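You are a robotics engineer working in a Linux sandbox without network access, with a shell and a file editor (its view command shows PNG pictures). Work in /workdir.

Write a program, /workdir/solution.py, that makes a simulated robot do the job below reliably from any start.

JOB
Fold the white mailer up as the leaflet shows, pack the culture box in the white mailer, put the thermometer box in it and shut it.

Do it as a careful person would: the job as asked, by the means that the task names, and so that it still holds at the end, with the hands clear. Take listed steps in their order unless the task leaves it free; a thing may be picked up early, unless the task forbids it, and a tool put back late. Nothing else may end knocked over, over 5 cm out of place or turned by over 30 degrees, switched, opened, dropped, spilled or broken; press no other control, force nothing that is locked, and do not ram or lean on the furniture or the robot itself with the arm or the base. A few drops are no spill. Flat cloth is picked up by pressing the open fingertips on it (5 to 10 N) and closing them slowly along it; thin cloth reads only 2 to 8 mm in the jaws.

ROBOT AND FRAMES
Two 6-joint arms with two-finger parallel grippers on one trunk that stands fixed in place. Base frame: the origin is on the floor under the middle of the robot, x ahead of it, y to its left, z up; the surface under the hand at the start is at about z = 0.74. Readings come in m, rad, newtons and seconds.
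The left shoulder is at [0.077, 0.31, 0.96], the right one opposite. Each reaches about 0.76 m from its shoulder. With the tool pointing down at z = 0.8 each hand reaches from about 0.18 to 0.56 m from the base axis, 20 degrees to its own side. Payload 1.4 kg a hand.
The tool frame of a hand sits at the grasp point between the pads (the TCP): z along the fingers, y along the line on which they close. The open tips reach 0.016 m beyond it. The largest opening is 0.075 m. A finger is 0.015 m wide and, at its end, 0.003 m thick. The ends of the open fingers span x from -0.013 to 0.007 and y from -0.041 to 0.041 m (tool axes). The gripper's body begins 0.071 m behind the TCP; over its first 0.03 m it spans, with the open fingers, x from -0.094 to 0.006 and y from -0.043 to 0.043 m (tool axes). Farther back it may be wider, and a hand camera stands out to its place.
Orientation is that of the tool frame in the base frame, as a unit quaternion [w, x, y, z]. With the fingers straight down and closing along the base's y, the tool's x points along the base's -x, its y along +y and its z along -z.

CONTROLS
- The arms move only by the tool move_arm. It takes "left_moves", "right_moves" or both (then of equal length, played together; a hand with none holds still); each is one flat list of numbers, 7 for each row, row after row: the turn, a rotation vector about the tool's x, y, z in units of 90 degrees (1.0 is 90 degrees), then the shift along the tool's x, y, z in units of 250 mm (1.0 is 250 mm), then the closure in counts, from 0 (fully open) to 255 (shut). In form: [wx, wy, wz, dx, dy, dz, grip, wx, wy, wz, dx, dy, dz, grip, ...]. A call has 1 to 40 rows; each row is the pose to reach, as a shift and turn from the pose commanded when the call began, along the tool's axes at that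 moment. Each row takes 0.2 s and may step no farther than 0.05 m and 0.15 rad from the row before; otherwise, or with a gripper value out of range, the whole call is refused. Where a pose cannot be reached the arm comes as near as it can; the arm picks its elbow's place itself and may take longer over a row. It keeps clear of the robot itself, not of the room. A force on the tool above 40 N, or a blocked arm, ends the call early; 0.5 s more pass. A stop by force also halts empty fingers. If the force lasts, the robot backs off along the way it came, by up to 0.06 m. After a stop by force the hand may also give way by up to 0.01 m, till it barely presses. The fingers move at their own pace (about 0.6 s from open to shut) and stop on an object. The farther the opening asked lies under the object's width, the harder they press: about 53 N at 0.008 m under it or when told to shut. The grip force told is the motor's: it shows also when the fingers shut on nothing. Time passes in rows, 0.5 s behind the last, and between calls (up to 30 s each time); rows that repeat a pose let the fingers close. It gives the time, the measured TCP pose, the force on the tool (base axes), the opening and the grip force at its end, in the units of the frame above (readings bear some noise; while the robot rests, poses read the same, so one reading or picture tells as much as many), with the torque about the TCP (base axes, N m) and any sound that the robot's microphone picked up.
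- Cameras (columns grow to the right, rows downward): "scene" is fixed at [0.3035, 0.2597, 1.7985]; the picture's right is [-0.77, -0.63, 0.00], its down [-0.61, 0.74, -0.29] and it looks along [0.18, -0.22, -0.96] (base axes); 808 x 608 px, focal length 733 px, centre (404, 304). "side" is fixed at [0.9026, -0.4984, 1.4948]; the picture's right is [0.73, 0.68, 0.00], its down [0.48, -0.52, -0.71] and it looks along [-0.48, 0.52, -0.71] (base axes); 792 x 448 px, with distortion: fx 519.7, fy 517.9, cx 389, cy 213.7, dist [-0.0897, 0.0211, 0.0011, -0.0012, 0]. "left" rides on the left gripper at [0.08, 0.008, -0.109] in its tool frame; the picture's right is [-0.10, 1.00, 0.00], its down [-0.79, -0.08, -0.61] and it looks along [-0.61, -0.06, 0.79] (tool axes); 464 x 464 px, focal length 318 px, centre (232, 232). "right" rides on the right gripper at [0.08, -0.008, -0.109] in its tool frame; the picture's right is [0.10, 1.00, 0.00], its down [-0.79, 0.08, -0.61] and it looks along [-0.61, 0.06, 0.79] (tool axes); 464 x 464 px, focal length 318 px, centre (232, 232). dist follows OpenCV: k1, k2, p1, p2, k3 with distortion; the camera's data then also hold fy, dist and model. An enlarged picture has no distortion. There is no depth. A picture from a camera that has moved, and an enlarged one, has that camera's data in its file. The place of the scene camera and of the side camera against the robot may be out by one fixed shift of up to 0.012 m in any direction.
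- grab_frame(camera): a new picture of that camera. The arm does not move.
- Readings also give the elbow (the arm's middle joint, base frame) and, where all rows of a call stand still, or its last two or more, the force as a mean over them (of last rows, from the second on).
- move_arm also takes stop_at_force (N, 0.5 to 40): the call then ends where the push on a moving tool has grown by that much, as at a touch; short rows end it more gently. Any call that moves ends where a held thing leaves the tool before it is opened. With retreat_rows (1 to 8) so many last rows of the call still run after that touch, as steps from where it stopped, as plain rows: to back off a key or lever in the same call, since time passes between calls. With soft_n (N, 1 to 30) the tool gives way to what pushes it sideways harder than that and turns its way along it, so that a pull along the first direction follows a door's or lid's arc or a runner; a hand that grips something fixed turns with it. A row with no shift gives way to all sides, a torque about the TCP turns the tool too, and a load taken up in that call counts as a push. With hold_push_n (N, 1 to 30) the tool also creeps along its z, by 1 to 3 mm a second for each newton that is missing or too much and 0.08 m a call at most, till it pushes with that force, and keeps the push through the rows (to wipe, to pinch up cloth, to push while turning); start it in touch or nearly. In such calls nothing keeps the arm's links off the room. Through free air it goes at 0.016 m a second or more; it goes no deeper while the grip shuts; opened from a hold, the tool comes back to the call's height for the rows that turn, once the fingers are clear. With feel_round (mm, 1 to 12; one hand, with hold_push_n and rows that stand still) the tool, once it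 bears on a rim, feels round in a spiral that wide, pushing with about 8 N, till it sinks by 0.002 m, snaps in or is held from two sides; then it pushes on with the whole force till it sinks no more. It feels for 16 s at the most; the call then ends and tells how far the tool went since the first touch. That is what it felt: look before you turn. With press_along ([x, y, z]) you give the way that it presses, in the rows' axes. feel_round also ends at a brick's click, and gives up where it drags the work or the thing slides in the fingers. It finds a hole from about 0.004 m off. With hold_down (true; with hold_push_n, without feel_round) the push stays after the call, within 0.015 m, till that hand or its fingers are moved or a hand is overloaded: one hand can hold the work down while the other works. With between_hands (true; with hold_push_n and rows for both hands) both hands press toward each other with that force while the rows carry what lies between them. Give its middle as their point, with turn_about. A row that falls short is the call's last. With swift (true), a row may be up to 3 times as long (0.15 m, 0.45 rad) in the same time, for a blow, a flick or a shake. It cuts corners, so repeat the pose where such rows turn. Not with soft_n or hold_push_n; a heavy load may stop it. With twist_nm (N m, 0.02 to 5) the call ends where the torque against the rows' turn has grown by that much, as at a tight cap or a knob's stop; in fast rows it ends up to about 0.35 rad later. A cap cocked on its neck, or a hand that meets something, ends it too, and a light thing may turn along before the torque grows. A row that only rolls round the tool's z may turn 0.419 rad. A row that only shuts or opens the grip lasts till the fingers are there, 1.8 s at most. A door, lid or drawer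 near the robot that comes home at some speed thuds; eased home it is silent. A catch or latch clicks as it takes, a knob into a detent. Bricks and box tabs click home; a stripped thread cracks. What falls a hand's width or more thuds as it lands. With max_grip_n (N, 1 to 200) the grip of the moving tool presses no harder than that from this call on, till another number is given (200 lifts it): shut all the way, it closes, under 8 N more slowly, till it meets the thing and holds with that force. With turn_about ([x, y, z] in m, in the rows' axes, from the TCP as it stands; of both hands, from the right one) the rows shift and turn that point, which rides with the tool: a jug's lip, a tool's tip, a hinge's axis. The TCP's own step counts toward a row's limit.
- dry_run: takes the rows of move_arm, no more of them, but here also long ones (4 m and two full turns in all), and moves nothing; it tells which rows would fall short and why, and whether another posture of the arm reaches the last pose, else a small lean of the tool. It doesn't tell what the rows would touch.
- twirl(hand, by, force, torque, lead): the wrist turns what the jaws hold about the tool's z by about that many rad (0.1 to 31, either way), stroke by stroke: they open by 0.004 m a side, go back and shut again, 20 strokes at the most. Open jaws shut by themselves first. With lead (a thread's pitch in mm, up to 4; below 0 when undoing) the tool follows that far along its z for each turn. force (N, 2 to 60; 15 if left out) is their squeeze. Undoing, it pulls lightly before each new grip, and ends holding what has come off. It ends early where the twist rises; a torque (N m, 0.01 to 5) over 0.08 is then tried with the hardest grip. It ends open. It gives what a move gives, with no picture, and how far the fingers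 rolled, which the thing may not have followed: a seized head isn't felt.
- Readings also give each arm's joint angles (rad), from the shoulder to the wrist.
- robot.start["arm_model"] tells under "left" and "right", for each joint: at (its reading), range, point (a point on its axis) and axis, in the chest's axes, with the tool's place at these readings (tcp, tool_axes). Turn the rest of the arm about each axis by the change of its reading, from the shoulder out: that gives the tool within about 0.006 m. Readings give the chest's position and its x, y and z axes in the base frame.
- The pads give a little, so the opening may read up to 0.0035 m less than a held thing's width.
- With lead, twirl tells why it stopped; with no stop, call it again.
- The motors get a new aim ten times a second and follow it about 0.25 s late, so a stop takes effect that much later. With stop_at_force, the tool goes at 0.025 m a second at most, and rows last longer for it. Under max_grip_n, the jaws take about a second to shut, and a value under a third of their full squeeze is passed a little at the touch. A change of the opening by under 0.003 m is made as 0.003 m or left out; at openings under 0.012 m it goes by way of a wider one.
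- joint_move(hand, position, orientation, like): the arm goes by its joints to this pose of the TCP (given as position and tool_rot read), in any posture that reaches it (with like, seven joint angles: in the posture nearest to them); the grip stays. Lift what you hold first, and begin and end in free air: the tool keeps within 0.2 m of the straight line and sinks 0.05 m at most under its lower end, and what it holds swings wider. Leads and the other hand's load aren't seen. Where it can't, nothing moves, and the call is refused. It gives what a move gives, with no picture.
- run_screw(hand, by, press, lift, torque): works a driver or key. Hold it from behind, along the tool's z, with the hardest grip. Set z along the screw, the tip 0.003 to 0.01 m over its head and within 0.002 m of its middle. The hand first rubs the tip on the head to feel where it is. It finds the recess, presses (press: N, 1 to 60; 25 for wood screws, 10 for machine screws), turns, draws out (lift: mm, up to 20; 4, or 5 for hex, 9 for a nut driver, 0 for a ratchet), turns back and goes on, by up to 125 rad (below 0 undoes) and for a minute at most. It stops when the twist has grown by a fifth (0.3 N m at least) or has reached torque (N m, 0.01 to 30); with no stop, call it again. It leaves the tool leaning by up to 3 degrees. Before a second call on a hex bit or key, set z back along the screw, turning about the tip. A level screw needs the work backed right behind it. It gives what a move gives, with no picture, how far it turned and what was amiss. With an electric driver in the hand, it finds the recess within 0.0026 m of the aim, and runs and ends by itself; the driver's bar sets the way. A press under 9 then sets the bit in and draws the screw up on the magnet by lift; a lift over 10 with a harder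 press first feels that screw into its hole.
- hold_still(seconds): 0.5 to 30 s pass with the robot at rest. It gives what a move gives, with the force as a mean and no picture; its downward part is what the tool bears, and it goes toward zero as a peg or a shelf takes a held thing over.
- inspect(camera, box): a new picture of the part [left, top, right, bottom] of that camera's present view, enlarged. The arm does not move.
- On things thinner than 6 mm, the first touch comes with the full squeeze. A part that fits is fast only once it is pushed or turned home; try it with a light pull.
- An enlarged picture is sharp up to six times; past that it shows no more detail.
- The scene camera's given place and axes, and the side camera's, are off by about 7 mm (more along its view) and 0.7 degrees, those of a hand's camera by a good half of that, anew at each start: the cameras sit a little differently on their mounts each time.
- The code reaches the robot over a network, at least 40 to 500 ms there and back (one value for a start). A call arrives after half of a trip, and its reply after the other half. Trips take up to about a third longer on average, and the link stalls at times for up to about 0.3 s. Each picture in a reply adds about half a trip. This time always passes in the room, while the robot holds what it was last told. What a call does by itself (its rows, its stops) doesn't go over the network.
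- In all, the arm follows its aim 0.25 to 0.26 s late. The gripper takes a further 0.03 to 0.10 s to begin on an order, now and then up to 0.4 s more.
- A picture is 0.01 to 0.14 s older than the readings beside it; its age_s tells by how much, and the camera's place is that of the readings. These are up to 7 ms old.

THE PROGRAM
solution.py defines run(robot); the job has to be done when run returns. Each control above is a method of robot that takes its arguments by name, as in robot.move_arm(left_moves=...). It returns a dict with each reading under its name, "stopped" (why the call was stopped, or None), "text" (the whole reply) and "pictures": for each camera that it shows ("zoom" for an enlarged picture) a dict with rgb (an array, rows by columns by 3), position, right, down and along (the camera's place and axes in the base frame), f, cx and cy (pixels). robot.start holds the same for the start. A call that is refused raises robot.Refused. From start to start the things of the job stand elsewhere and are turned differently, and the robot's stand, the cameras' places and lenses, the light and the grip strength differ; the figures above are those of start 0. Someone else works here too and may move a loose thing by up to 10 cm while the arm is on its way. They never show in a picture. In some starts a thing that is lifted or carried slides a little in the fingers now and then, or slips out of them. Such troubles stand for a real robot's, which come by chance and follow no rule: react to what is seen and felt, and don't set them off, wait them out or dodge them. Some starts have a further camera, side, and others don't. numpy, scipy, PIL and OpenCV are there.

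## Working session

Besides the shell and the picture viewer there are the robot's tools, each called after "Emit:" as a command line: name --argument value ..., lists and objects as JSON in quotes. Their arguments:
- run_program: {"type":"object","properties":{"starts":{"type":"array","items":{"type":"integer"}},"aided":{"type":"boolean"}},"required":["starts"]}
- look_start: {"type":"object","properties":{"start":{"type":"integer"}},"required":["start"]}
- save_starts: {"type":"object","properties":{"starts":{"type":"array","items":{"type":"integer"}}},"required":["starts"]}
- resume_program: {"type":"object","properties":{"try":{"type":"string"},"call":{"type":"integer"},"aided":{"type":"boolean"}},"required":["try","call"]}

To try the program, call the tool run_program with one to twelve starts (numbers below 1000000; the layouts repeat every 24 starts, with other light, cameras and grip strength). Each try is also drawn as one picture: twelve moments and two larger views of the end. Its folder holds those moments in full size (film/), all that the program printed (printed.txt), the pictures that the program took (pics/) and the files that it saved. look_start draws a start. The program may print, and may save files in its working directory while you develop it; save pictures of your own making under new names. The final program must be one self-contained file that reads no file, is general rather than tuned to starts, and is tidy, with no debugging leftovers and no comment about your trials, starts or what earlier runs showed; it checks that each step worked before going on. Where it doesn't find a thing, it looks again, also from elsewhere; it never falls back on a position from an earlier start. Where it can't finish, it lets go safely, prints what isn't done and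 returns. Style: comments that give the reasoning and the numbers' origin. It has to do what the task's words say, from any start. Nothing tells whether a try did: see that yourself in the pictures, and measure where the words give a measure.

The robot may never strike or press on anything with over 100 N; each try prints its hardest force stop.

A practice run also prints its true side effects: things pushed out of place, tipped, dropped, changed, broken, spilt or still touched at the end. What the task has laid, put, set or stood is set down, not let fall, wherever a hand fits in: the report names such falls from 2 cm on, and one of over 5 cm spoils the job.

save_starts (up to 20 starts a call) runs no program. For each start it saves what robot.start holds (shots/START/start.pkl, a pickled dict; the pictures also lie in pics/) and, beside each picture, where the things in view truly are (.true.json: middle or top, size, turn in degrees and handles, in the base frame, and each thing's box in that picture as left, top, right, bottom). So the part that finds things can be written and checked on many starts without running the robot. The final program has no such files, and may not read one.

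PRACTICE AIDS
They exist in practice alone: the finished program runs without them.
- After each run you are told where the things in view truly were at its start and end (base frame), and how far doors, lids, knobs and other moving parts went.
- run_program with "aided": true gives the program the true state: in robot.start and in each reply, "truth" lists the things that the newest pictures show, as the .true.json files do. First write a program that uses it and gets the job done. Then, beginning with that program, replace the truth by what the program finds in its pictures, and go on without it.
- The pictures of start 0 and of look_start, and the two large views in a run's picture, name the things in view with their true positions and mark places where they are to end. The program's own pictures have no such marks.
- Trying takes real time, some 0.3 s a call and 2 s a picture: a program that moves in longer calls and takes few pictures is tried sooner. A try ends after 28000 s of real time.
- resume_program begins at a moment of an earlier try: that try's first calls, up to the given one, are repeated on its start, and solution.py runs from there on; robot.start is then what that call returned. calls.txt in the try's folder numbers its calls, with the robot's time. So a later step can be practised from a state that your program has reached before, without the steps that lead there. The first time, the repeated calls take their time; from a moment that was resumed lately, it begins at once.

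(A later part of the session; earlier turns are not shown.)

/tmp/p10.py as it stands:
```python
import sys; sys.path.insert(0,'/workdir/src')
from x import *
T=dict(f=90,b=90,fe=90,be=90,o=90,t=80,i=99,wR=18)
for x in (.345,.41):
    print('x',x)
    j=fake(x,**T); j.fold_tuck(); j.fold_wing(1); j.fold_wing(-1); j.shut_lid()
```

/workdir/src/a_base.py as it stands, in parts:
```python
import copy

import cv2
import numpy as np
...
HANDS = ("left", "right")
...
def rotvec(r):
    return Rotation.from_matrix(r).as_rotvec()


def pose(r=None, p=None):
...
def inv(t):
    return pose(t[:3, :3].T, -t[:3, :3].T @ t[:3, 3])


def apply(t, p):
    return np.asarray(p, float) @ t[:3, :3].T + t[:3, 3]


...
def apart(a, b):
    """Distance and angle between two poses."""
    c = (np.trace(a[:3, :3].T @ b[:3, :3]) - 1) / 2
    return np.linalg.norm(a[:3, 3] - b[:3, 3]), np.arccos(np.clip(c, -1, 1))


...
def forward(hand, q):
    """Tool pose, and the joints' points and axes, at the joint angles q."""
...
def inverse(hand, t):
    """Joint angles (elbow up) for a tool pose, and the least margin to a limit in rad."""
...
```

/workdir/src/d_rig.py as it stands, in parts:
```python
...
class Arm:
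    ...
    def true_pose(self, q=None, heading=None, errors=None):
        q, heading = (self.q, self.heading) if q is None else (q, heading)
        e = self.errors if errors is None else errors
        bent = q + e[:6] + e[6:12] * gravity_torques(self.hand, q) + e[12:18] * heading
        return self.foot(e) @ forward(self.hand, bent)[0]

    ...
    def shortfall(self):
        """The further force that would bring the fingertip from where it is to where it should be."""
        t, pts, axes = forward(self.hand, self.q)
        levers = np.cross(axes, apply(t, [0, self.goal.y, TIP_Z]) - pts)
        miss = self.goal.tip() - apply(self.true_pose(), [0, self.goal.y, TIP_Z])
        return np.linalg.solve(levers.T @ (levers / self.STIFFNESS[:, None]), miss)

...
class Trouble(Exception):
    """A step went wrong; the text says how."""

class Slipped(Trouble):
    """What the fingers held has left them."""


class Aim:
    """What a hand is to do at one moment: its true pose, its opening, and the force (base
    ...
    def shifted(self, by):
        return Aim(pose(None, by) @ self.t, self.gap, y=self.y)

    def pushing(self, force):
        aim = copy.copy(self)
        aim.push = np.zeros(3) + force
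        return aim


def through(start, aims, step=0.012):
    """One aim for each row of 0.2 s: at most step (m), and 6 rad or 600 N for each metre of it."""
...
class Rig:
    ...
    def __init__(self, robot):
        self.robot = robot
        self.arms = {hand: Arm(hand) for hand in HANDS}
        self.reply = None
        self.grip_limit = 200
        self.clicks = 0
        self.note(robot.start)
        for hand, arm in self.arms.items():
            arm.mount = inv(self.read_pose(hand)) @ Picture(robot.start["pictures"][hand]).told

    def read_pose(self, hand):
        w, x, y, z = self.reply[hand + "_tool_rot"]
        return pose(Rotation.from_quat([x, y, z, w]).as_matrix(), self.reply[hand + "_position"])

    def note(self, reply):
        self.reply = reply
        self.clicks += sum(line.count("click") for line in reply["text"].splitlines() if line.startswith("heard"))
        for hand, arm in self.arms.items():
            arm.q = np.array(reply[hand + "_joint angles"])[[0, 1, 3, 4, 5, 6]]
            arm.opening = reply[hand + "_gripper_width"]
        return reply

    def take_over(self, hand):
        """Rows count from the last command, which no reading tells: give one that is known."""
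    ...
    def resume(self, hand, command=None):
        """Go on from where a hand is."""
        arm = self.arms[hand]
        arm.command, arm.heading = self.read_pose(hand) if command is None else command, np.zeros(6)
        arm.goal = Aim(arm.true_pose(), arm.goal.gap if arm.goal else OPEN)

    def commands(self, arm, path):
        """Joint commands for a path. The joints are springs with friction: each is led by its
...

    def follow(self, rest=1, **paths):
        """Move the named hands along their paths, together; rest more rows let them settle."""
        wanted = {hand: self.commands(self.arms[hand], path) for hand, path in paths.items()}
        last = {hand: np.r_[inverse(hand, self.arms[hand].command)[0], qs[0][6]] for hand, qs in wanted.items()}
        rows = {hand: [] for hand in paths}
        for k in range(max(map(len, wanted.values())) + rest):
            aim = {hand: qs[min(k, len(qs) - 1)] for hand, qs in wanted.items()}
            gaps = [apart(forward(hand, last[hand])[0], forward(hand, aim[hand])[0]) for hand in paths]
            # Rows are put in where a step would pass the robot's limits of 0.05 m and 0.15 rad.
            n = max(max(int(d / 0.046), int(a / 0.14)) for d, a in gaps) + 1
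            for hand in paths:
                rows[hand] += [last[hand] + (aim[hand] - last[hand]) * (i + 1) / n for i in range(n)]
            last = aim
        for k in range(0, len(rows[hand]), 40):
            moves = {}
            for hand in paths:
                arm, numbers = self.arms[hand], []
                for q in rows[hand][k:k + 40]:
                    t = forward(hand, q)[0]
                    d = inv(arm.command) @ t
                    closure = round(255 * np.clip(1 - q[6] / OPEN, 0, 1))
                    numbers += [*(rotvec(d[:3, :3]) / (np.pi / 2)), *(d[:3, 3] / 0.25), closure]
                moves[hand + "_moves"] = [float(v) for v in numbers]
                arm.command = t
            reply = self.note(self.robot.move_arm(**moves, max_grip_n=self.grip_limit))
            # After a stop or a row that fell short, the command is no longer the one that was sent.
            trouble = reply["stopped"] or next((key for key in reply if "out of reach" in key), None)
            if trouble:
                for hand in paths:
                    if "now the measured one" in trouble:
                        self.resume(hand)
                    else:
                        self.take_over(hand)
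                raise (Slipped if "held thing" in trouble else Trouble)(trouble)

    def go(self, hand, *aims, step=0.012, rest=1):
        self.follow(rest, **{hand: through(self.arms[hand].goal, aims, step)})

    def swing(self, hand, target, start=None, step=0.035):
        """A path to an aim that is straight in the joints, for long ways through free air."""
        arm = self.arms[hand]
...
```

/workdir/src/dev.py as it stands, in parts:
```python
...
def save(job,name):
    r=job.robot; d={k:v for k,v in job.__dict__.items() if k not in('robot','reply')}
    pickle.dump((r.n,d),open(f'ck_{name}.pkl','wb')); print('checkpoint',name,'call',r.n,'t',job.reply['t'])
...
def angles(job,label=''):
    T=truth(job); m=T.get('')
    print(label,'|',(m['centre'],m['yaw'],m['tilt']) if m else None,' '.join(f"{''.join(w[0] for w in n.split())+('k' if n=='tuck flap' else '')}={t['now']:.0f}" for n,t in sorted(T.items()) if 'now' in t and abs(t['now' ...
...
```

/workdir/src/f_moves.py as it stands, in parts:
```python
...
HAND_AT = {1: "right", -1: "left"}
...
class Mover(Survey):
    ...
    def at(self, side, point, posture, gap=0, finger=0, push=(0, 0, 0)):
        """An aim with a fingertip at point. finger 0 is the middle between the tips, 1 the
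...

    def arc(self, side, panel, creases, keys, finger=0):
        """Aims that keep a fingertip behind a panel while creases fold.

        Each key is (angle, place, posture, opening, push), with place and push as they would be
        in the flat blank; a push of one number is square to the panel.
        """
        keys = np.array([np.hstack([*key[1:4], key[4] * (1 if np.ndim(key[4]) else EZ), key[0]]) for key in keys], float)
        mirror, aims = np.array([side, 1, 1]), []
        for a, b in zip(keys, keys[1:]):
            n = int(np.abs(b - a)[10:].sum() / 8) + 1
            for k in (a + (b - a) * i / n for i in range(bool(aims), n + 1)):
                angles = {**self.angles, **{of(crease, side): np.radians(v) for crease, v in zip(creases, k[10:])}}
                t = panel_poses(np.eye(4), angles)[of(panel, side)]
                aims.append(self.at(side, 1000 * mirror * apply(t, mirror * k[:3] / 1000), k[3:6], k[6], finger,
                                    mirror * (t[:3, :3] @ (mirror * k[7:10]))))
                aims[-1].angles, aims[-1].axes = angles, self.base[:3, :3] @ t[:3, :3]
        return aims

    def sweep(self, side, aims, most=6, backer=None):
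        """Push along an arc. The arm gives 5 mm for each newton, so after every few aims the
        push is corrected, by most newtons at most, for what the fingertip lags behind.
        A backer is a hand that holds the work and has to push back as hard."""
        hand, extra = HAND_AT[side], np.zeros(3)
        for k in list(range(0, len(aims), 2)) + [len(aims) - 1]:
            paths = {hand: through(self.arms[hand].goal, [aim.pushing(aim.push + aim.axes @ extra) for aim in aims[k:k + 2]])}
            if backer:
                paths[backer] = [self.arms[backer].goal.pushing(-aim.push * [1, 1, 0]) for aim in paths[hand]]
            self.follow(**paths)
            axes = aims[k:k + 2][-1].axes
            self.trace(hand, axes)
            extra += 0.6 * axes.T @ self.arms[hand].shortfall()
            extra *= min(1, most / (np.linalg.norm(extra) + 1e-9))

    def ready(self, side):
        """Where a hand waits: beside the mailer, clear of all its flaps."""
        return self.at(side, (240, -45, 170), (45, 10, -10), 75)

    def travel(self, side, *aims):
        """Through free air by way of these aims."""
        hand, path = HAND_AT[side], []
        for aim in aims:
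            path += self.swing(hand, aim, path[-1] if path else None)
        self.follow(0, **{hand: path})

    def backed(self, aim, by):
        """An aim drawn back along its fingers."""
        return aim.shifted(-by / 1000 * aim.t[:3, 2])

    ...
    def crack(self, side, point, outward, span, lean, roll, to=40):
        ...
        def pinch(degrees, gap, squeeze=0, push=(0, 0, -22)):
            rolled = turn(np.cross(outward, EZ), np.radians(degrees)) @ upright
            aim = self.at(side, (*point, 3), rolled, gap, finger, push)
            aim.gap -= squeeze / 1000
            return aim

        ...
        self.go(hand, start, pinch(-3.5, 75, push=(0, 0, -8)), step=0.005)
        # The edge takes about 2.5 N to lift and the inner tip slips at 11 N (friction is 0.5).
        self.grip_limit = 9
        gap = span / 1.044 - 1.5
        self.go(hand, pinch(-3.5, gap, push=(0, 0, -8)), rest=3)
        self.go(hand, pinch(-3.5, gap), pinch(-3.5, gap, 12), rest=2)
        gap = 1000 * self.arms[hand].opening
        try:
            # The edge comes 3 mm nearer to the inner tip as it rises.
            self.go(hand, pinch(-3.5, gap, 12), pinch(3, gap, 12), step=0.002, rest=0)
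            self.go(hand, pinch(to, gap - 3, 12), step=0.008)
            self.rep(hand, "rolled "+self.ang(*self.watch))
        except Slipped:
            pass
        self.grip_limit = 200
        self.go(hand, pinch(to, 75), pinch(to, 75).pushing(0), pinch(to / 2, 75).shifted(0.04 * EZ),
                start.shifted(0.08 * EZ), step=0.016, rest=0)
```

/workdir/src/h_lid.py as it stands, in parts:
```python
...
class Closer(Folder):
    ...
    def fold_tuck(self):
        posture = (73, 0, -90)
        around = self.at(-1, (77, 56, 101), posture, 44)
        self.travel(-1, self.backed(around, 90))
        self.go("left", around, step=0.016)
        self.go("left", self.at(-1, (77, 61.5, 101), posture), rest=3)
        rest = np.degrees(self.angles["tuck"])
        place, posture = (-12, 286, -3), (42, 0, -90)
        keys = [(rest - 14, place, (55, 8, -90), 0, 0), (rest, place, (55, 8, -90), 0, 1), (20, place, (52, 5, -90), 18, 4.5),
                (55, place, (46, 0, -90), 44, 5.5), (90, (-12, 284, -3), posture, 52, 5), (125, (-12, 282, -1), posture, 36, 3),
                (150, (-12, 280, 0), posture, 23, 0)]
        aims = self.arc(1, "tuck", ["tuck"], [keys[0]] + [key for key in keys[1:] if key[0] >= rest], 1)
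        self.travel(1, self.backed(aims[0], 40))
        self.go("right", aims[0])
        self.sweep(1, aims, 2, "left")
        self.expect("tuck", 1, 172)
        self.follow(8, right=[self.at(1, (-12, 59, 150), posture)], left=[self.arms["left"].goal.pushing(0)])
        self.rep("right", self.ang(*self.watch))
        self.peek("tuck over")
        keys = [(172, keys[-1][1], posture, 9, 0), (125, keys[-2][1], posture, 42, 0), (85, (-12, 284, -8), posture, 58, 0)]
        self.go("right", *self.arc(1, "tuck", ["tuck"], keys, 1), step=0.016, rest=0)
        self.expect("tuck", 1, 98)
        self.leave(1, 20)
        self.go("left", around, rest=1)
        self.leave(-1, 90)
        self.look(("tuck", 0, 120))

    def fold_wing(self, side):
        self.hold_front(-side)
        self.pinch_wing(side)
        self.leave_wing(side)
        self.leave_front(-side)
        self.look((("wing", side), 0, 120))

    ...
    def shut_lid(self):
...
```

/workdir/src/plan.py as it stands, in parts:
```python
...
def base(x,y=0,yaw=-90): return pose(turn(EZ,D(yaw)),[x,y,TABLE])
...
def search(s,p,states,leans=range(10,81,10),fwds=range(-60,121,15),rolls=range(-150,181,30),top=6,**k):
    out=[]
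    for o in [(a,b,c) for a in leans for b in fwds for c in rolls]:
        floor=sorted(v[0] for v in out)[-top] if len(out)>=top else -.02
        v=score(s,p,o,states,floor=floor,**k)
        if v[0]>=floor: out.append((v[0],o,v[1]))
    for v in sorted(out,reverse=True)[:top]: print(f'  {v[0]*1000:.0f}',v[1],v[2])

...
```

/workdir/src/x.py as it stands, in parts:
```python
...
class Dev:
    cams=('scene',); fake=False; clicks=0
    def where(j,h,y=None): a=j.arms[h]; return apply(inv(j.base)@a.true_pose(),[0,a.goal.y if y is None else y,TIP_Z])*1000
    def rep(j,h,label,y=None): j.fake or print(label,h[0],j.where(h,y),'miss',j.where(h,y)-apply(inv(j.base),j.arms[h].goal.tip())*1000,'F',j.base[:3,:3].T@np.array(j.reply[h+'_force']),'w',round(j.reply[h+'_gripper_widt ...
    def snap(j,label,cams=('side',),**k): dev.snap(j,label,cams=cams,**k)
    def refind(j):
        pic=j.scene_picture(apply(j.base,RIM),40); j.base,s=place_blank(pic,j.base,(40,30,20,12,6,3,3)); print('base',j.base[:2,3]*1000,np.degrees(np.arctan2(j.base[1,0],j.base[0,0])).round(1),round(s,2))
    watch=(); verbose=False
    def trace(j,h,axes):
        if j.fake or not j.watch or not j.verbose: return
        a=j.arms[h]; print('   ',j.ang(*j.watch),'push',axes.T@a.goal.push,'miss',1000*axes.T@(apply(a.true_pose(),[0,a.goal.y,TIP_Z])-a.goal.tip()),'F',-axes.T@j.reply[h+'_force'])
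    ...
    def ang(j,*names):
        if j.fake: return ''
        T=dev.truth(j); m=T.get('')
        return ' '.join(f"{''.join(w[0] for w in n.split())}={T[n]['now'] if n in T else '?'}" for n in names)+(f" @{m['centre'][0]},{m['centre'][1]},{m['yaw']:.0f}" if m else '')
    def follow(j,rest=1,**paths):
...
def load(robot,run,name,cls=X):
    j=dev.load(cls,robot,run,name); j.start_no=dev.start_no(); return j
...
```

```bash
cd /workdir; python - <<'E'
s=open('/workdir/src/h_lid.py').read()
s=s.replace('''        self.go("left", self.at(-1, (77, 61.5, 101), posture), rest=3)
''','''        self.go("left", self.at(-1, (77, 61.5, 101), posture), rest=3)
        # The light mailer has gone along to where the fingers met.
        self.base = self.base @ pose(None, (self.tip_at("left")[1] - FRONT_Y) * EY)
        self.rep("left", "pinch")
''').replace('(rest - 14, place, (55, 8, -90), 0, 0), (rest, place, (55, 8, -90), 0, 1), (20, place, (52, 5, -90), 18, 4.5)','(rest - 24, place, (55, 4, -90), 0, 0), (rest, place, (55, 0, -90), 0, 1), (20, place, (52, 0, -90), 18, 4.5)')
s=s.replace('''        self.travel(1, self.backed(aims[0], 40))
        self.go("right", aims[0])
        self.sweep(1, aims, 2, "left")''','''        self.travel(1, aims[0].shifted(self.base[:3, :3] @ (0.14, 0, 0.01)))
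        self.go("right", aims[0], step=0.02, rest=0)
        self.sweep(1, aims, 2, "left")''')
open('/workdir/src/h_lid.py','w').write(s)
s=open('/workdir/src/f_moves.py').read()
s=s.replace('''    def arc(self''','''    def tip_at(self, hand):
        """Where the fingertip that a hand works with is, in the mailer's frame (m)."""
        arm = self.arms[hand]
        return apply(inv(self.base) @ arm.true_pose(), [0, arm.goal.y, TIP_Z])

    def arc(self''')
open('/workdir/src/f_moves.py','w').write(s)
E
python /tmp/p10.py | grep -v fold_wing
cat > solution.py <<'E'
import sys; sys.path.insert(0,'/workdir/src')
from x import *
def run(robot):
    j=load(robot,'048','sides'); j.cams=('side',); j.verbose=True
    j.watch=('lid','tuck flap')
    j.fold_tuck(); dev.save(j,'tuck'); j.verbose=False
    if j.angles['tuck']<1.4: return
    j.watch=('right lid wing','left lid wing','lid','tuck flap')
    j.fold_wing(1); j.fold_wing(-1); dev.save(j,'flaps'); j.verbose=True
    j.watch=('lid','tuck flap')
    j.shut_lid()
E
```

```text
x 0.345
-- tuck over l:wing-=-1(f-1 fold_tuck45 tuck-24); r:tuck=-4(f+1 fold_tuck46 ); r:lid=-3(f-1 <module>6 )
-- fold_tuck57 l:wing-=-1(f-1 fold_tuck52 )
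-- tuck in r:tuck=1(f-1 shut_lid88 )
-- shut_lid106 
x 0.41
-- tuck over r:tuck=-4(f+1 fold_tuck46 ); r:lid=-3(f-1 <module>6 )
-- fold_tuck57 l:wing-=4(rail fold_tuck55 )
-- tuck in r:tuck=1(f-1 shut_lid88 )
-- shut_lid106 
```

Emit:
resume_program --try "runs/048_start12" --call 364 --aided true

```text
start 12: the program ran to its end; ended at 703 s after 31 calls; force stops 0; side effects: none; picture: runs/053_start12/film.png
truly, at the start (base frame, m): white mailer middle [0.395, 0.006, 0.741], turned -90.0 degrees; culture box middle [0.415, 0.313, 0.749], turned 2.0 degrees; white mailer inside top [0.399, 0.006, 0.743], turned -90.0 degrees; thermometer box middle [0.505, -0.293, 0.749], turned -89.0 degrees; white mailer right front ear middle [0.304, -0.122, 0.741], turned to -0.0 degrees (shut 90.0, open 0.0); white mailer left inner wall middle [0.395, 0.21, 0.741], turned to 0.0 degrees (shut 90.0, open 0.0); white mailer left wall top middle [0.395, 0.175, 0.741], turned to 0.0 degrees (shut 90.0, open 0.0); white mailer left outer wall middle [0.395, 0.141, 0.741], turned to 0.0 degrees (shut 90.0, open 0.0); white mailer right outer wall middle [0.396, -0.129, 0.741], turned to 0.0 degrees (shut 90.0, open 0.0); white mailer left front ear middle [0.303, 0.133, 0.741], turned to -0.0 degrees (shut 90.0, open 0.0); white mailer right wall top middle [0.396, -0.164, 0.741], turned to 0.0 degrees (shut 90.0, open 0.0); white mailer front wall middle [0.303, 0.005, 0.741], turned to 0.0 degrees (shut 90.0, open 0.0); white mailer right inner wall middle [0.396, -0.199, 0.741], turned to 0.0 degrees (shut 90.0, open 0.0); white mailer left back ear middle [0.487, 0.133, 0.741], turned to 0.0 degrees (shut 90.0, open 0.0); white mailer right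 back ear middle [0.487, -0.121, 0.741], turned to 0.0 degrees (shut 90.0, open 0.0); white mailer back wall middle [0.488, 0.006, 0.741], turned to -0.0 degrees (shut 90.0, open 0.0)
truly, at the end (base frame, m): white mailer middle [0.397, 0.003, 0.741], turned -90.0 degrees; culture box middle [0.415, 0.313, 0.749], turned 2.0 degrees; white mailer inside top [0.401, 0.003, 0.743], turned -90.0 degrees; thermometer box middle [0.505, -0.293, 0.749], turned -89.0 degrees; white mailer right lid wing middle [0.449, -0.112, 0.865], turned to 18.5 degrees (shut 90.0, open 0.0); white mailer left lid wing middle [0.458, 0.118, 0.865], turned to 1.4 degrees (shut 90.0, open 0.0); white mailer right wall top middle [0.396, -0.097, 0.805], turned to 80.7 degrees (shut 90.0, open 0.0); white mailer left wall top middle [0.398, 0.103, 0.805], turned to 79.9 degrees (shut 90.0, open 0.0); white mailer right outer wall middle [0.396, -0.101, 0.773], turned to 89.6 degrees (shut 90.0, open 0.0); white mailer right front ear middle [0.363, -0.097, 0.771], turned to 89.6 degrees (shut 90.0, open 0.0); white mailer right inner wall middle [0.396, -0.094, 0.775], turned to 98.5 degrees (shut 90.0, open 0.0); white mailer left outer wall middle [0.398, 0.106, 0.773], turned to 89.6 degrees (shut 90.0, open 0.0); white mailer left inner wall middle [0.398, 0.099, 0.775], turned to 99.3 degrees (shut 90.0, open 0.0); white mailer left back ear middle [0.432, 0.103, 0.771], turned to 89.6 degrees (shut 90.0, open 0.0); white mailer tuck flap middle [0.452, 0.002, 0.952], turned to 12.1 degrees (shut 90.0, open 0.0); white mailer lid middle [0.458, 0.002, 0.864], turned to -0.3 degrees (shut 90.0, open 0.0)
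truly, parts that move: white mailer right front ear turns from 90 (shut) to 0 (open) degrees: -0 at the start, -0 to 89.6 on the way, 89.6 at the end; white mailer left inner wall turns from 90 (shut) to 0 (open) degrees: 0 at the start, 0 to 99.3 on the way, 99.3 at the end; white mailer left wall top turns from 90 (shut) to 0 (open) degrees: 0 at the start, 0 to 79.9 on the way, 79.9 at the end; white mailer left outer wall turns from 90 (shut) to 0 (open) degrees: 0 at the start, 0 to 89.7 on the way, 89.6 at the end; white mailer right outer wall turns from 90 (shut) to 0 (open) degrees: 0 at the start, 0 to 89.6 on the way, 89.6 at the end; white mailer left front ear turns from 90 (shut) to 0 (open) degrees: -0 at the start, -0 to 89.6 on the way, 89.6 at the end; white mailer right wall top turns from 90 (shut) to 0 (open) degrees: 0 at the start, 0 to 80.8 on the way, 80.7 at the end; white mailer front wall turns from 90 (shut) to 0 (open) degrees: 0 at the start, 0 to 90.5 on the way, 90.5 at the end
pinch l [-79.2  61.5 100.5] miss [-2.2  2.  -0.5] F [ 0.9 -3.6  0.7] w 2.3 51.9
    l=0.1 tf=0.1 @0.405,0.005,-89 push [-0.  -0.   0.3] miss [-0.5 -1.7 -1.9] F [-0.5  1.4 -2.4]
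    l=0.2 tf=2.1 @0.405,0.006,-89 push [0.3 0.3 1.1] miss [-0.2  0.2 -1.4] F [-0.   1.3  0.8]
    l=1.9 tf=7.2 @0.406,0.007,-90 push [0.4 0.3 2.7] miss [-0.2 -1.4  0.6] F [-0.8  1.2  2.3]
    l=3.6 tf=12.8 @0.409,0.009,-91 push [0.6 0.5 5. ] miss [ 0.3 -1.2  3.8] F [-0.4  2.3  3.1]
    l=4.1 tf=12.9 @0.408,0.009,-92 push [0.5 0.6 5.1] miss [ 1.1 -1.4 -3.3] F [0.4 0.9 3.5]
    l=4.4 tf=13.6 @0.408,0.009,-93 push [0.4 0.7 5.8] miss [ 1.4 -3.9 -9.3] F [-1.8 -2.7  2.9]
    l=4.7 tf=16.5 @0.408,0.009,-93 push [0.2 0.9 6.7] miss [  1.6 -11.3 -11.8] F [ 0.3  3.7 10.8]
    l=4.6 tf=19.9 @0.409,0.009,-93 push [0.1 1.3 6.7] miss [  1.3 -19.2 -10.2] F [-0.7  1.9  9.4]
    l=4.4 tf=22.3 @0.409,0.009,-93 push [0.2 1.6 6.1] miss [  1.6 -27.8  -6. ] F [-2.5  0.7  7.3]
    l=4.2 tf=23.8 @0.409,0.009,-92 push [0.2 1.9 4.7] miss [  1.  -31.6  -6.1] F [-0.4  9.2  7. ]
    l=3.5 tf=25.6 @0.408,0.008,-92 push [0.1 2.  3.7] miss [  1.5 -33.9  -3.1] F [-1.5  8.6 11.1]
    l=2.8 tf=29.5 @0.408,0.008,-92 push [-0.1  2.   2.6] miss [ -1.  -30.    7.5] F [0.5 8.2 3.8]
    l=2.5 tf=28.1 @0.408,0.008,-92 push [0.1 2.  0.5] miss [ -1.6 -26.3  12.3] F [-1.   2.3  3.3]
    l=2.5 tf=26.1 @0.408,0.008,-92 push [ 0.2  1.8 -0.8] miss [ -2.1 -24.5  12.6] F [-2.   3.6  2.2]
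    l=2.5 tf=26.1 @0.408,0.008,-92 push [ 0.2  1.8 -0.9] miss [ -2.1 -24.5  12.6] F [-1.4  2.3  2.3]
l=2.2 tf=22.1 @0.407,0.007,-92 r [-13.6  80.6 165.8] miss [-1.6 21.6 15.8] F [ 2.1 -0.7  2.1] w 0.0 36.9
tuck over | ([0.407, 0.007, 0.742], -92.0, 0) bw=91 fw=90 lbe=90 lfe=90 liw=99 llw=4 low=90 lwt=80 l=2 rlw=18 rwt=81 tfk=22
fold_tuck57 | 0.85 moved 4,-6,-1.6 front=88 back=94 lid=-5(-0!) tuck=127(12!) oR=89 tR=68(81!) iR=96 feR=84(90!) beR=90 wR=17 oL=89 tL=66(80!) iL=96(99!) feL=79 beL=91
checkpoint tuck call 395 t 702.6
```

```bash
cd /workdir; cut -c1-150 runs/053*/printed.txt | head -22
```

```text
pinch l [-79.2  61.5 100.5] miss [-2.2  2.  -0.5] F [ 0.9 -3.6  0.7] w 2.3 51.9
    l=0.1 tf=0.1 @0.405,0.005,-89 push [-0.  -0.   0.3] miss [-0.5 -1.7 -1.9] F [-0.5  1.4 -2.4]
    l=0.2 tf=2.1 @0.405,0.006,-89 push [0.3 0.3 1.1] miss [-0.2  0.2 -1.4] F [-0.   1.3  0.8]
    l=1.9 tf=7.2 @0.406,0.007,-90 push [0.4 0.3 2.7] miss [-0.2 -1.4  0.6] F [-0.8  1.2  2.3]
    l=3.6 tf=12.8 @0.409,0.009,-91 push [0.6 0.5 5. ] miss [ 0.3 -1.2  3.8] F [-0.4  2.3  3.1]
    l=4.1 tf=12.9 @0.408,0.009,-92 push [0.5 0.6 5.1] miss [ 1.1 -1.4 -3.3] F [0.4 0.9 3.5]
    l=4.4 tf=13.6 @0.408,0.009,-93 push [0.4 0.7 5.8] miss [ 1.4 -3.9 -9.3] F [-1.8 -2.7  2.9]
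    l=4.7 tf=16.5 @0.408,0.009,-93 push [0.2 0.9 6.7] miss [  1.6 -11.3 -11.8] F [ 0.3  3.7 10.8]
    l=4.6 tf=19.9 @0.409,0.009,-93 push [0.1 1.3 6.7] miss [  1.3 -19.2 -10.2] F [-0.7  1.9  9.4]
    l=4.4 tf=22.3 @0.409,0.009,-93 push [0.2 1.6 6.1] miss [  1.6 -27.8  -6. ] F [-2.5  0.7  7.3]
    l=4.2 tf=23.8 @0.409,0.009,-92 push [0.2 1.9 4.7] miss [  1.  -31.6  -6.1] F [-0.4  9.2  7. ]
    l=3.5 tf=25.6 @0.408,0.008,-92 push [0.1 2.  3.7] miss [  1.5 -33.9  -3.1] F [-1.5  8.6 11.1]
    l=2.8 tf=29.5 @0.408,0.008,-92 push [-0.1  2.   2.6] miss [ -1.  -30.    7.5] F [0.5 8.2 3.8]
    l=2.5 tf=28.1 @0.408,0.008,-92 push [0.1 2.  0.5] miss [ -1.6 -26.3  12.3] F [-1.   2.3  3.3]
    l=2.5 tf=26.1 @0.408,0.008,-92 push [ 0.2  1.8 -0.8] miss [ -2.1 -24.5  12.6] F [-2.   3.6  2.2]
    l=2.5 tf=26.1 @0.408,0.008,-92 push [ 0.2  1.8 -0.9] miss [ -2.1 -24.5  12.6] F [-1.4  2.3  2.3]
l=2.2 tf=22.1 @0.407,0.007,-92 r [-13.6  80.6 165.8] miss [-1.6 21.6 15.8] F [ 2.1 -0.7  2.1] w 0.0 36.9
tuck over | ([0.407, 0.007, 0.742], -92.0, 0) bw=91 fw=90 lbe=90 lfe=90 liw=99 llw=4 low=90 lwt=80 l=2 rlw=18 rwt=81 tfk=22
fold_tuck57 | 0.85 moved 4,-6,-1.6 front=88 back=94 lid=-5(-0!) tuck=127(12!) oR=89 tR=68(81!) iR=96 feR=84(90!) beR=90 wR=17 oL=89 tL=66(80!) iL=96(9
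checkpoint tuck call 395 t 702.6
```

```bash
cd /workdir; python - <<'E'
s=open('/workdir/src/f_moves.py').read()
i=s.index('    def sweep('); k=s.index('    def ready(')
s=s[:i]+'''    def sweep(self, side, aims, most=6, backer=None):
        """Push along an arc. The arm gives 5 mm for each newton, so after every few aims the
        push is corrected, by most newtons at most, for what the fingertip lags behind; while
        it lags by over 5 mm, the arc waits for it. A backer is a hand that holds the work and
        has to push back as hard. Returns the last lag (m)."""
        hand, extra = HAND_AT[side], np.zeros(3)
        arm = self.arms[hand]
        for k in list(range(0, len(aims), 2)) + [len(aims) - 1]:
            part = aims[k:k + 2]
            axes = part[-1].axes
            for _ in range(3):
                paths = {hand: through(arm.goal, [aim.pushing(aim.push + aim.axes @ extra) for aim in part])}
                if backer:
                    paths[backer] = [self.arms[backer].goal.pushing(-aim.push * [0.8, 0.8, 0]) for aim in paths[hand]]
                self.follow(**paths)
                self.trace(hand, axes)
                spent = np.linalg.norm(extra) > 0.95 * most
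                extra += 0.6 * axes.T @ arm.shortfall()
                extra *= min(1, most / (np.linalg.norm(extra) + 1e-9))
                lag = axes[:, 2] @ (arm.goal.tip() - apply(self.base, self.tip_at(hand)))
                if lag < 0.005 or spent:
                    break
                part = part[-1:]
        return lag

'''+s[k:]
open('/workdir/src/f_moves.py','w').write(s)
s=open('/workdir/src/h_lid.py').read()
s=s.replace('place, posture = (-12, 286, -3)','place, posture = (-12, 291, -4)').replace('(rest - 24, place, (55, 4, -90), 0, 0), (rest, place, (55, 0, -90), 0, 1), (20, place, (52, 0, -90), 18, 4.5),','(rest - 22, place, (55, 6, -90), 0, 0), (rest, place, (55, 6, -90), 0, 1), (18, place, (54, 14, -90), 0, 5),\n                (30, place, (52, 14, -90), 12, 5),').replace('(55, place, (46, 0, -90), 44, 5.5), (90, (-12, 284, -3), posture, 52, 5)','(55, place, (46, 0, -90), 48, 5), (90, (-12, 288, -3), posture, 56, 5)').replace('self.sweep(1, aims, 2, "left")','self.sweep(1, aims, 4, "left")')
open('/workdir/src/h_lid.py','w').write(s)
E
python /tmp/p10.py | grep -v fold_wing; sed -i "s/if j.angles\['tuck'\]<1.4: return/if j.true_angles()['tuck']<1.4: return/" solution.py
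```

```text
x 0.345
-- tuck over l:wing-=-1(f-1 fold_tuck46 tuck-22); r:lid=-3(f-1 <module>6 ); r:tuck=-3(f-1 <module>6 )
-- fold_tuck58 l:wing-=-1(f-1 fold_tuck53 )
-- tuck in r:tuck=1(f-1 shut_lid89 )
-- shut_lid107 
x 0.41
-- tuck over r:lid=-3(f-1 <module>6 ); r:tuck=-3(f-1 <module>6 )
-- fold_tuck58 l:wing-=4(rail fold_tuck56 )
-- tuck in r:tuck=1(f-1 shut_lid89 )
-- shut_lid107 
```

Emit:
resume_program --try "runs/048_start12" --call 364 --aided true

```text
start 12: the program crashed; ended at 688 s after 21 calls; force stops 0; side effects: kit box lid is still touched; kit box flap is still touched; kit box left dust is still touched; picture: runs/054_start12/film.png
truly, at the start (base frame, m): white mailer middle [0.395, 0.006, 0.741], turned -90.0 degrees; culture box middle [0.415, 0.313, 0.749], turned 2.0 degrees; white mailer inside top [0.399, 0.006, 0.743], turned -90.0 degrees; thermometer box middle [0.505, -0.293, 0.749], turned -89.0 degrees; white mailer right front ear middle [0.304, -0.122, 0.741], turned to -0.0 degrees (shut 90.0, open 0.0); white mailer left inner wall middle [0.395, 0.21, 0.741], turned to 0.0 degrees (shut 90.0, open 0.0); white mailer left wall top middle [0.395, 0.175, 0.741], turned to 0.0 degrees (shut 90.0, open 0.0); white mailer left outer wall middle [0.395, 0.141, 0.741], turned to 0.0 degrees (shut 90.0, open 0.0); white mailer right outer wall middle [0.396, -0.129, 0.741], turned to 0.0 degrees (shut 90.0, open 0.0); white mailer left front ear middle [0.303, 0.133, 0.741], turned to -0.0 degrees (shut 90.0, open 0.0); white mailer right wall top middle [0.396, -0.164, 0.741], turned to 0.0 degrees (shut 90.0, open 0.0); white mailer front wall middle [0.303, 0.005, 0.741], turned to 0.0 degrees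 (shut 90.0, open 0.0); white mailer right inner wall middle [0.396, -0.199, 0.741], turned to 0.0 degrees (shut 90.0, open 0.0); white mailer left back ear middle [0.487, 0.133, 0.741], turned to 0.0 degrees (shut 90.0, open 0.0); white mailer right back ear middle [0.487, -0.121, 0.741], turned to 0.0 degrees (shut 90.0, open 0.0); white mailer back wall middle [0.488, 0.006, 0.741], turned to -0.0 degrees (shut 90.0, open 0.0)
truly, at the end (base frame, m): white mailer middle [0.407, 0.007, 0.742], turned -89.0 degrees; culture box middle [0.415, 0.313, 0.749], turned 2.0 degrees; white mailer inside top [0.411, 0.007, 0.744], turned -89.0 degrees; thermometer box middle [0.505, -0.293, 0.749], turned -89.0 degrees; white mailer tuck flap middle [0.455, 0.007, 0.899], turned to 153.5 degrees (shut 90.0, open 0.0); white mailer left lid wing middle [0.466, 0.122, 0.866], turned to 2.0 degrees (shut 90.0, open 0.0); white mailer lid middle [0.468, 0.007, 0.865], turned to 0.6 degrees (shut 90.0, open 0.0); white mailer left wall top middle [0.407, 0.107, 0.806], turned to 79.9 degrees (shut 90.0, open 0.0); white mailer left back ear middle [0.44, 0.107, 0.773], turned to 89.6 degrees (shut 90.0, open 0.0); white mailer left inner wall middle [0.407, 0.103, 0.776], turned to 99.3 degrees (shut 90.0, open 0.0); white mailer left outer wall middle [0.406, 0.11, 0.774], turned to 89.6 degrees (shut 90.0, open 0.0); white mailer left front ear middle [0.373, 0.107, 0.773], turned to 89.6 degrees (shut 90.0, open 0.0); white mailer back wall middle [0.469, 0.007, 0.774], turned to 90.4 degrees (shut 90.0, open 0.0); white mailer right lid wing middle [0.462, -0.107, 0.865], turned to 18.5 degrees (shut 90.0, open 0.0); white mailer right wall top middle [0.409, -0.094,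 0.805], turned to 80.8 degrees (shut 90.0, open 0.0); white mailer right back ear middle [0.442, -0.093, 0.772], turned to 89.6 degrees (shut 90.0, open 0.0)
truly, parts that move: white mailer right front ear turns from 90 (shut) to 0 (open) degrees: -0 at the start, -0 to -0 on the way, -0 at the end; white mailer left inner wall turns from 90 (shut) to 0 (open) degrees: 0 at the start, 0 to 99.3 on the way, 99.3 at the end; white mailer left wall top turns from 90 (shut) to 0 (open) degrees: 0 at the start, 0 to 79.9 on the way, 79.9 at the end; white mailer left outer wall turns from 90 (shut) to 0 (open) degrees: 0 at the start, 0 to 89.6 on the way, 89.6 at the end; white mailer right outer wall turns from 90 (shut) to 0 (open) degrees: 0 at the start, 0 to 89.6 on the way, 89.6 at the end; white mailer left front ear turns from 90 (shut) to 0 (open) degrees: -0 at the start, -0 to 89.6 on the way, 89.6 at the end; white mailer right wall top turns from 90 (shut) to 0 (open) degrees: 0 at the start, 0 to 80.8 on the way, 80.8 at the end; white mailer front wall turns from 90 (shut) to 0 (open) degrees: 0 at the start, 0 to 90.5 on the way, 90.5 at the end
0.405,0.005,-89 push [ 0.  -0.   0.3] miss [ 0.9 -4.9 -2.4] F [ 1.2 -1.8  3.8]
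    l=0.5 tf=2.7 @0.405,0.006,-89 push [0.3 0.5 1.5] miss [ 0.8  0.7 -0.5] F [ 1.  -1.5  4.7]
    l=2.5 tf=11.8 @0.407,0.008,-91 push [0.1 0.4 4.1] miss [ 0.8 -0.4  5.7] F [-0.9 -1.3  6.3]
    l=3.1 tf=18.7 @0.407,0.009,-91 push [-0.3  0.1  4.8] miss [-0.5  0.4  3.3] F [-1.3  0.   3.9]
    l=3.5 tf=21.2 @0.407,0.009,-92 push [-0.4 -0.1  4.6] miss [-2.4 -0.3 -0.2] F [-1.3 -1.7  1.1]
    l=3.5 tf=19.7 @0.407,0.008,-92 push [0.1 0.2 4.6] miss [-3.  -6.2 -7.1] F [-0.1 -0.7  2.6]
    l=3.6 tf=19.7 @0.407,0.008,-92 push [0.9 1.3 5. ] miss [-3.  -5.2 -7.4] F [0.5 0.2 2.9]
    l=3.6 tf=20.2 @0.407,0.008,-92 push [1.7 2.1 5.5] miss [-2.6 -4.8 -6.7] F [2.1 0.7 3.3]
    l=3.9 tf=25.2 @0.407,0.008,-92 push [2.4 2.9 5.9] miss [ -0.4  -5.9 -13. ] F [0.9 0.9 7.6]
    l=4.0 tf=72.9 @0.407,0.008,-92 push [2.  2.9 6.8] miss [-0.  -3.5  3.6] F [0.1 1.3 7.3]
    l=3.9 tf=96.0 @0.406,0.008,-92 push [2.2 3.2 6.1] miss [ 0.9 -2.4  4.8] F [0.8 1.9 7. ]
    l=2.9 tf=113.3 @0.407,0.008,-91 push [2.3 3.3 4.6] miss [ 8.5 10.4  7.5] F [1.8 4.  3.2]
    l=2.0 tf=125.0 @0.407,0.008,-91 push [1.5 2.4 3.1] miss [8.1 7.8 3.6] F [-0.4  3.3  4.6]
    l=1.4 tf=136.9 @0.406,0.007,-90 push [0.6 1.8 1.8] miss [6.9 3.7 0.3] F [0.5 2.3 4.2]
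    l=0.9 tf=147.3 @0.406,0.007,-90 push [-0.3  1.6  0.7] miss [3.9 3.3 0. ] F [-2.7 -2.1  5.3]
call 385 STOPPED stopped in row 2 (right hand): the held thing left the tool; the commanded pose is now the measured one
Traceback (most recent call last):
  File "solution.py", line 6, in run
    j.fold_tuck(); dev.save(j,'tuck'); j.verbose=False
    ~~~~~~~~~~~^^
  File "/workdir/src/h_lid.py", line 47, in fold_tuck
    self.sweep(1, aims, 4, "left")
    ~~~~~~~~~~^^^^^^^^^^^^^^^^^^^^
  File "/workdir/src/f_moves.py", line 90, in sweep
    self.follow(**paths)
    ~~~~~~~~~~~^^^^^^^^^
  File "/workdir/src/x.py", line 65, in follow
    if not j.fake: return super().follow(rest,**paths)
                          ~~~~~~~~~~~~~~^^^^^^^^^^^^^^
  File "/workdir/src/d_rig.py", line 228, in follow
    raise (Slipped if "held thing" in trouble else Trouble)(trouble)
d_rig.Slipped: stopped in row 2 (right hand): the held thing left the tool; the commanded pose is now the measured one
```

```bash
cd /workdir; cut -c1-120 runs/054*/printed.txt | head -24
```

```text
pinch l [-79.2  61.5 100.5] miss [-2.2  2.  -0.5] F [ 0.9 -3.6  0.7] w 2.3 51.9
    l=0.1 tf=0.1 @0.405,0.005,-89 push [ 0.  -0.   0.3] miss [ 0.9 -4.9 -2.4] F [ 1.2 -1.8  3.8]
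    l=0.5 tf=2.7 @0.405,0.006,-89 push [0.3 0.5 1.5] miss [ 0.8  0.7 -0.5] F [ 1.  -1.5  4.7]
    l=2.5 tf=11.8 @0.407,0.008,-91 push [0.1 0.4 4.1] miss [ 0.8 -0.4  5.7] F [-0.9 -1.3  6.3]
    l=3.1 tf=18.7 @0.407,0.009,-91 push [-0.3  0.1  4.8] miss [-0.5  0.4  3.3] F [-1.3  0.   3.9]
    l=3.5 tf=21.2 @0.407,0.009,-92 push [-0.4 -0.1  4.6] miss [-2.4 -0.3 -0.2] F [-1.3 -1.7  1.1]
    l=3.5 tf=19.7 @0.407,0.008,-92 push [0.1 0.2 4.6] miss [-3.  -6.2 -7.1] F [-0.1 -0.7  2.6]
    l=3.6 tf=19.7 @0.407,0.008,-92 push [0.9 1.3 5. ] miss [-3.  -5.2 -7.4] F [0.5 0.2 2.9]
    l=3.6 tf=20.2 @0.407,0.008,-92 push [1.7 2.1 5.5] miss [-2.6 -4.8 -6.7] F [2.1 0.7 3.3]
    l=3.9 tf=25.2 @0.407,0.008,-92 push [2.4 2.9 5.9] miss [ -0.4  -5.9 -13. ] F [0.9 0.9 7.6]
    l=4.0 tf=72.9 @0.407,0.008,-92 push [2.  2.9 6.8] miss [-0.  -3.5  3.6] F [0.1 1.3 7.3]
    l=3.9 tf=96.0 @0.406,0.008,-92 push [2.2 3.2 6.1] miss [ 0.9 -2.4  4.8] F [0.8 1.9 7. ]
    l=2.9 tf=113.3 @0.407,0.008,-91 push [2.3 3.3 4.6] miss [ 8.5 10.4  7.5] F [1.8 4.  3.2]
    l=2.0 tf=125.0 @0.407,0.008,-91 push [1.5 2.4 3.1] miss [8.1 7.8 3.6] F [-0.4  3.3  4.6]
    l=1.4 tf=136.9 @0.406,0.007,-90 push [0.6 1.8 1.8] miss [6.9 3.7 0.3] F [0.5 2.3 4.2]
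    l=0.9 tf=147.3 @0.406,0.007,-90 push [-0.3  1.6  0.7] miss [3.9 3.3 0. ] F [-2.7 -2.1  5.3]
call 385 STOPPED stopped in row 2 (right hand): the held thing left the tool; the commanded pose is now the measured one
Traceback (most recent call last):
  File "solution.py", line 6, in run
    j.fold_tuck(); dev.save(j,'tuck'); j.verbose=False
```

```bash
cd /workdir; grep -h "STOPPED\|TEXT" runs/*/printed.txt | sed 's/call [0-9]* //; s/row [0-9]*/row N/; s/[0-9.]\+ N/X N/g' | cut -c1-330 | sort | uniq -c | sort -rn | head -30; tail -3 runs/054*/calls.txt | cut -c1-300
```

```text
     16 TEXT ['stops so far: 2, the hardest at X N']
      5 TEXT ['heard: click, click']
      4 TEXT ['stops so far: 1, the hardest at X N']
      3 STOPPED stopped in row N (right hand): the force on the tool passed its limit at X N (the readings are from after the stop); the commanded pose is now the measured one
      2 TEXT ['the right forearm leant on something, up to X N']
      2 TEXT ['every row Nis in reach']
      2 TEXT ["right hand out of reach, approached as far as the arm can: row N (row 1: the arm would meet the robot's body; short by 0.008 m and 0.017 rad)"]
      2 STOPPED stopped in row N (right hand): the held thing left the tool; the commanded pose is now the measured one
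      1 TEXT ['stops so far: 2, the hardest at X N', 'stopped in row N (right hand): the force on the tool passed its limit at X N (the readings are from after the stop); the commanded pose is now the measured one']
      1 TEXT ['stops so far: 1, the hardest at X N', 'stopped in row N (right hand): the force on the tool passed its limit at X N (the readings are from after the stop); the commanded pose is now the measured one']
      1 TEXT ['right hand would fall short: row N (row 1: the arm would meet the other arm; short by 0.019 m and 0.122 rad; no clear posture reaches the last pose from here; it does with the tool turned by [0.0, -0.262, -0.035] rad about the base axes)']
      1 TEXT ['right hand would fall short: row N (row 1: the arm would meet the other arm; short by 0.015 m and 0.035 rad; no clear posture reaches the last pose from here; it does with the tool turned by [0.0, -0.262, -0.035] rad about the base axes)']
      1 TEXT ['right hand out of reach, approached as far as the arm can: row N (row 3: the arm would meet the other arm; short by 0.007 m and 0.017 rad)']
      1 TEXT ['right hand out of reach, approached as far as the arm can: row N (row 2: the arm would meet the other arm; short by 0.01 m and 0.017 rad)', "right joints allow a turn about the tool's z of: [0.0, -1.396]"]
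      1 TEXT ['right hand out of reach, approached as far as the arm can: row N (row 1: the arm would meet the other arm; short by 0.01 m and 0.07 rad)', "right joints allow a turn about the tool's z of: [0.0, -1.396]"]
      1 TEXT ['right hand out of reach, approached as far as the arm can: row N (row 1: the arm would meet the other arm; short by 0.01 m and 0.0 rad)', "right joints allow a turn about the tool's z of: [0.0, -1.396]"]
      1 TEXT ['right hand out of reach, approached as far as the arm can: row N (row 16: the arm would meet the other arm; short by 0.003 m and 0.017 rad)']
      1 TEXT ["right joints allow a turn about the tool's z of: [0.873, 0.0]"]
      1 TEXT ["right hand out of reach, approached as far as the arm can: row N (row 2: the arm would meet the robot's body; short by 0.011 m and 0.017 rad)"]
      1 TEXT ["right hand out of reach, approached as far as the arm can: row N (row 1: the arm would meet the robot's body; short by 0.007 m and 0.017 rad)"]
      1 TEXT ["left joints allow a turn about the tool's z of: [1.047, -2.967]", "right joints allow a turn about the tool's z of: [2.793, -1.396]"]
      1 TEXT ["left joints allow a turn about the tool's z of: [0.698, -2.967]"]
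      1 TEXT ["left joints allow a turn about the tool's z of: [0.349, -2.967]"]
383 685.0 s move_arm
384 686.9 s move_arm
385 688.4 s move_arm
```

```bash
cd /workdir; python - <<'E'
s=open('/workdir/src/d_rig.py').read()
i=s.index('    def follow(self'); k=s.index('    def go(self')
s=s[:i]+'''    def follow(self, rest=1, **paths):
        """Move the named hands along their paths, together; rest more rows let them settle."""
        wanted = [self.commands(self.arms[hand], path) for hand, path in paths.items()]
        steps = [np.array([qs[min(k, len(qs) - 1)] for qs in wanted]) for k in range(max(map(len, wanted)) + rest)]
        while steps:
            steps = self.play(list(paths), steps)

    def play(self, hands, steps):
        """One call of move_arm for the first of these joint commands; returns those still to do."""
        arms = [self.arms[hand] for hand in hands]
        last = np.array([np.r_[inverse(arm.hand, arm.command)[0], q[6]] for arm, q in zip(arms, steps[0])])
        rows = []
        for step in steps:
            # Rows are put in where a step would pass the robot's limits of 0.05 m and 0.15 rad.
            gaps = [apart(forward(hand, a)[0], forward(hand, b)[0]) for hand, a, b in zip(hands, last, step)]
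            n = max(max(int(d / 0.046), int(a / 0.14)) for d, a in gaps) + 1
            rows += [last + (step - last) * (i + 1) / n for i in range(n)]
            last = step
        moves = {}
        for k, arm in enumerate(arms):
            numbers = []
            for row in rows[:40]:
                t = forward(arm.hand, row[k])[0]
                d = inv(arm.command) @ t
                numbers += [*(rotvec(d[:3, :3]) / (np.pi / 2)), *(d[:3, 3] / 0.25), round(255 * np.clip(1 - row[k, 6] / OPEN, 0, 1))]
            moves[arm.hand + "_moves"] = [float(v) for v in numbers]
            arm.command = t
        reply = self.note(self.robot.move_arm(**moves, max_grip_n=self.grip_limit))
        trouble = reply["stopped"] or next((key for key in reply if "out of reach" in key), None)
        if not trouble:
            return rows[40:]
        # After a stop or a row that fell short, the command is no longer the one that was sent.
        self.jolted = True
        for arm in arms:
            arm.command = self.read_pose(arm.hand)
        row = re.search(r"row (\\d+)", trouble)
        if "held thing" in trouble and row and not self.carrying:
            # A flap that slides off a pad counts as a lost load, which it is not.
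            return rows[int(row.group(1)):]
        for hand in hands:
            self.resume(hand) if "now the measured one" in trouble else self.take_over(hand)
        raise Trouble(trouble)

'''+s[k:]
s=s.replace('''class Slipped(Trouble):
    """What the fingers held has left them."""


''','').replace('''        self.clicks = 0
        self.note''','''        self.clicks = 0
        self.carrying = self.jolted = False
        self.note''')
open('/workdir/src/d_rig.py','w').write(s)
s=open('/workdir/src/a_base.py').read(); open('/workdir/src/a_base.py','w').write(s.replace('import copy\n','import copy\nimport re\n'))
s=open('/workdir/src/f_moves.py').read()
s=s.replace('''        try:
            # The edge comes 3 mm nearer to the inner tip as it rises.
            self.go(hand, pinch(-3.5, gap, 12), pinch(3, gap, 12), step=0.002, rest=0)
            self.go(hand, pinch(to, gap - 3, 12), step=0.008)
            self.rep(hand, "rolled "+self.ang(*self.watch))
        except Slipped:
            pass
''','''        # The edge comes 3 mm nearer to the inner tip as it rises.
        self.go(hand, pinch(-3.5, gap, 12), pinch(3, gap, 12), step=0.002, rest=0)
        self.go(hand, pinch(to, gap - 3, 12), step=0.008)
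        self.rep(hand, "rolled "+self.ang(*self.watch))
''')
open('/workdir/src/f_moves.py','w').write(s)
s=open('/workdir/src/x.py').read()
s=s.replace("fake=False; clicks=0","fake=False; clicks=0; carrying=False; jolted=False")
s=s.replace("        if not j.fake: return super().follow(rest,**paths)\n","""        if not j.fake:
            was=j.jolted; j.jolted=False; lag=lambda:{h:np.round(1000*(j.arms[h].command[:3,3]-j.read_pose(h)[:3,3])) for h in HANDS if h not in paths}; l0=lag(); f0={h:j.reply[h+'_force'] for h in l0}
            try: return super().follow(rest,**paths)
            finally:
                if j.jolted and l0: print('   other hand lag',l0,'->',lag(),'force',f0,'->',{h:j.reply[h+'_force'] for h in l0})
                j.jolted|=was
""")
open('/workdir/src/x.py','w').write(s)
E
sed -i "s/cams=('side',); j.verbose=True/cams=('side',)/" solution.py
```

```text
(no output)
```

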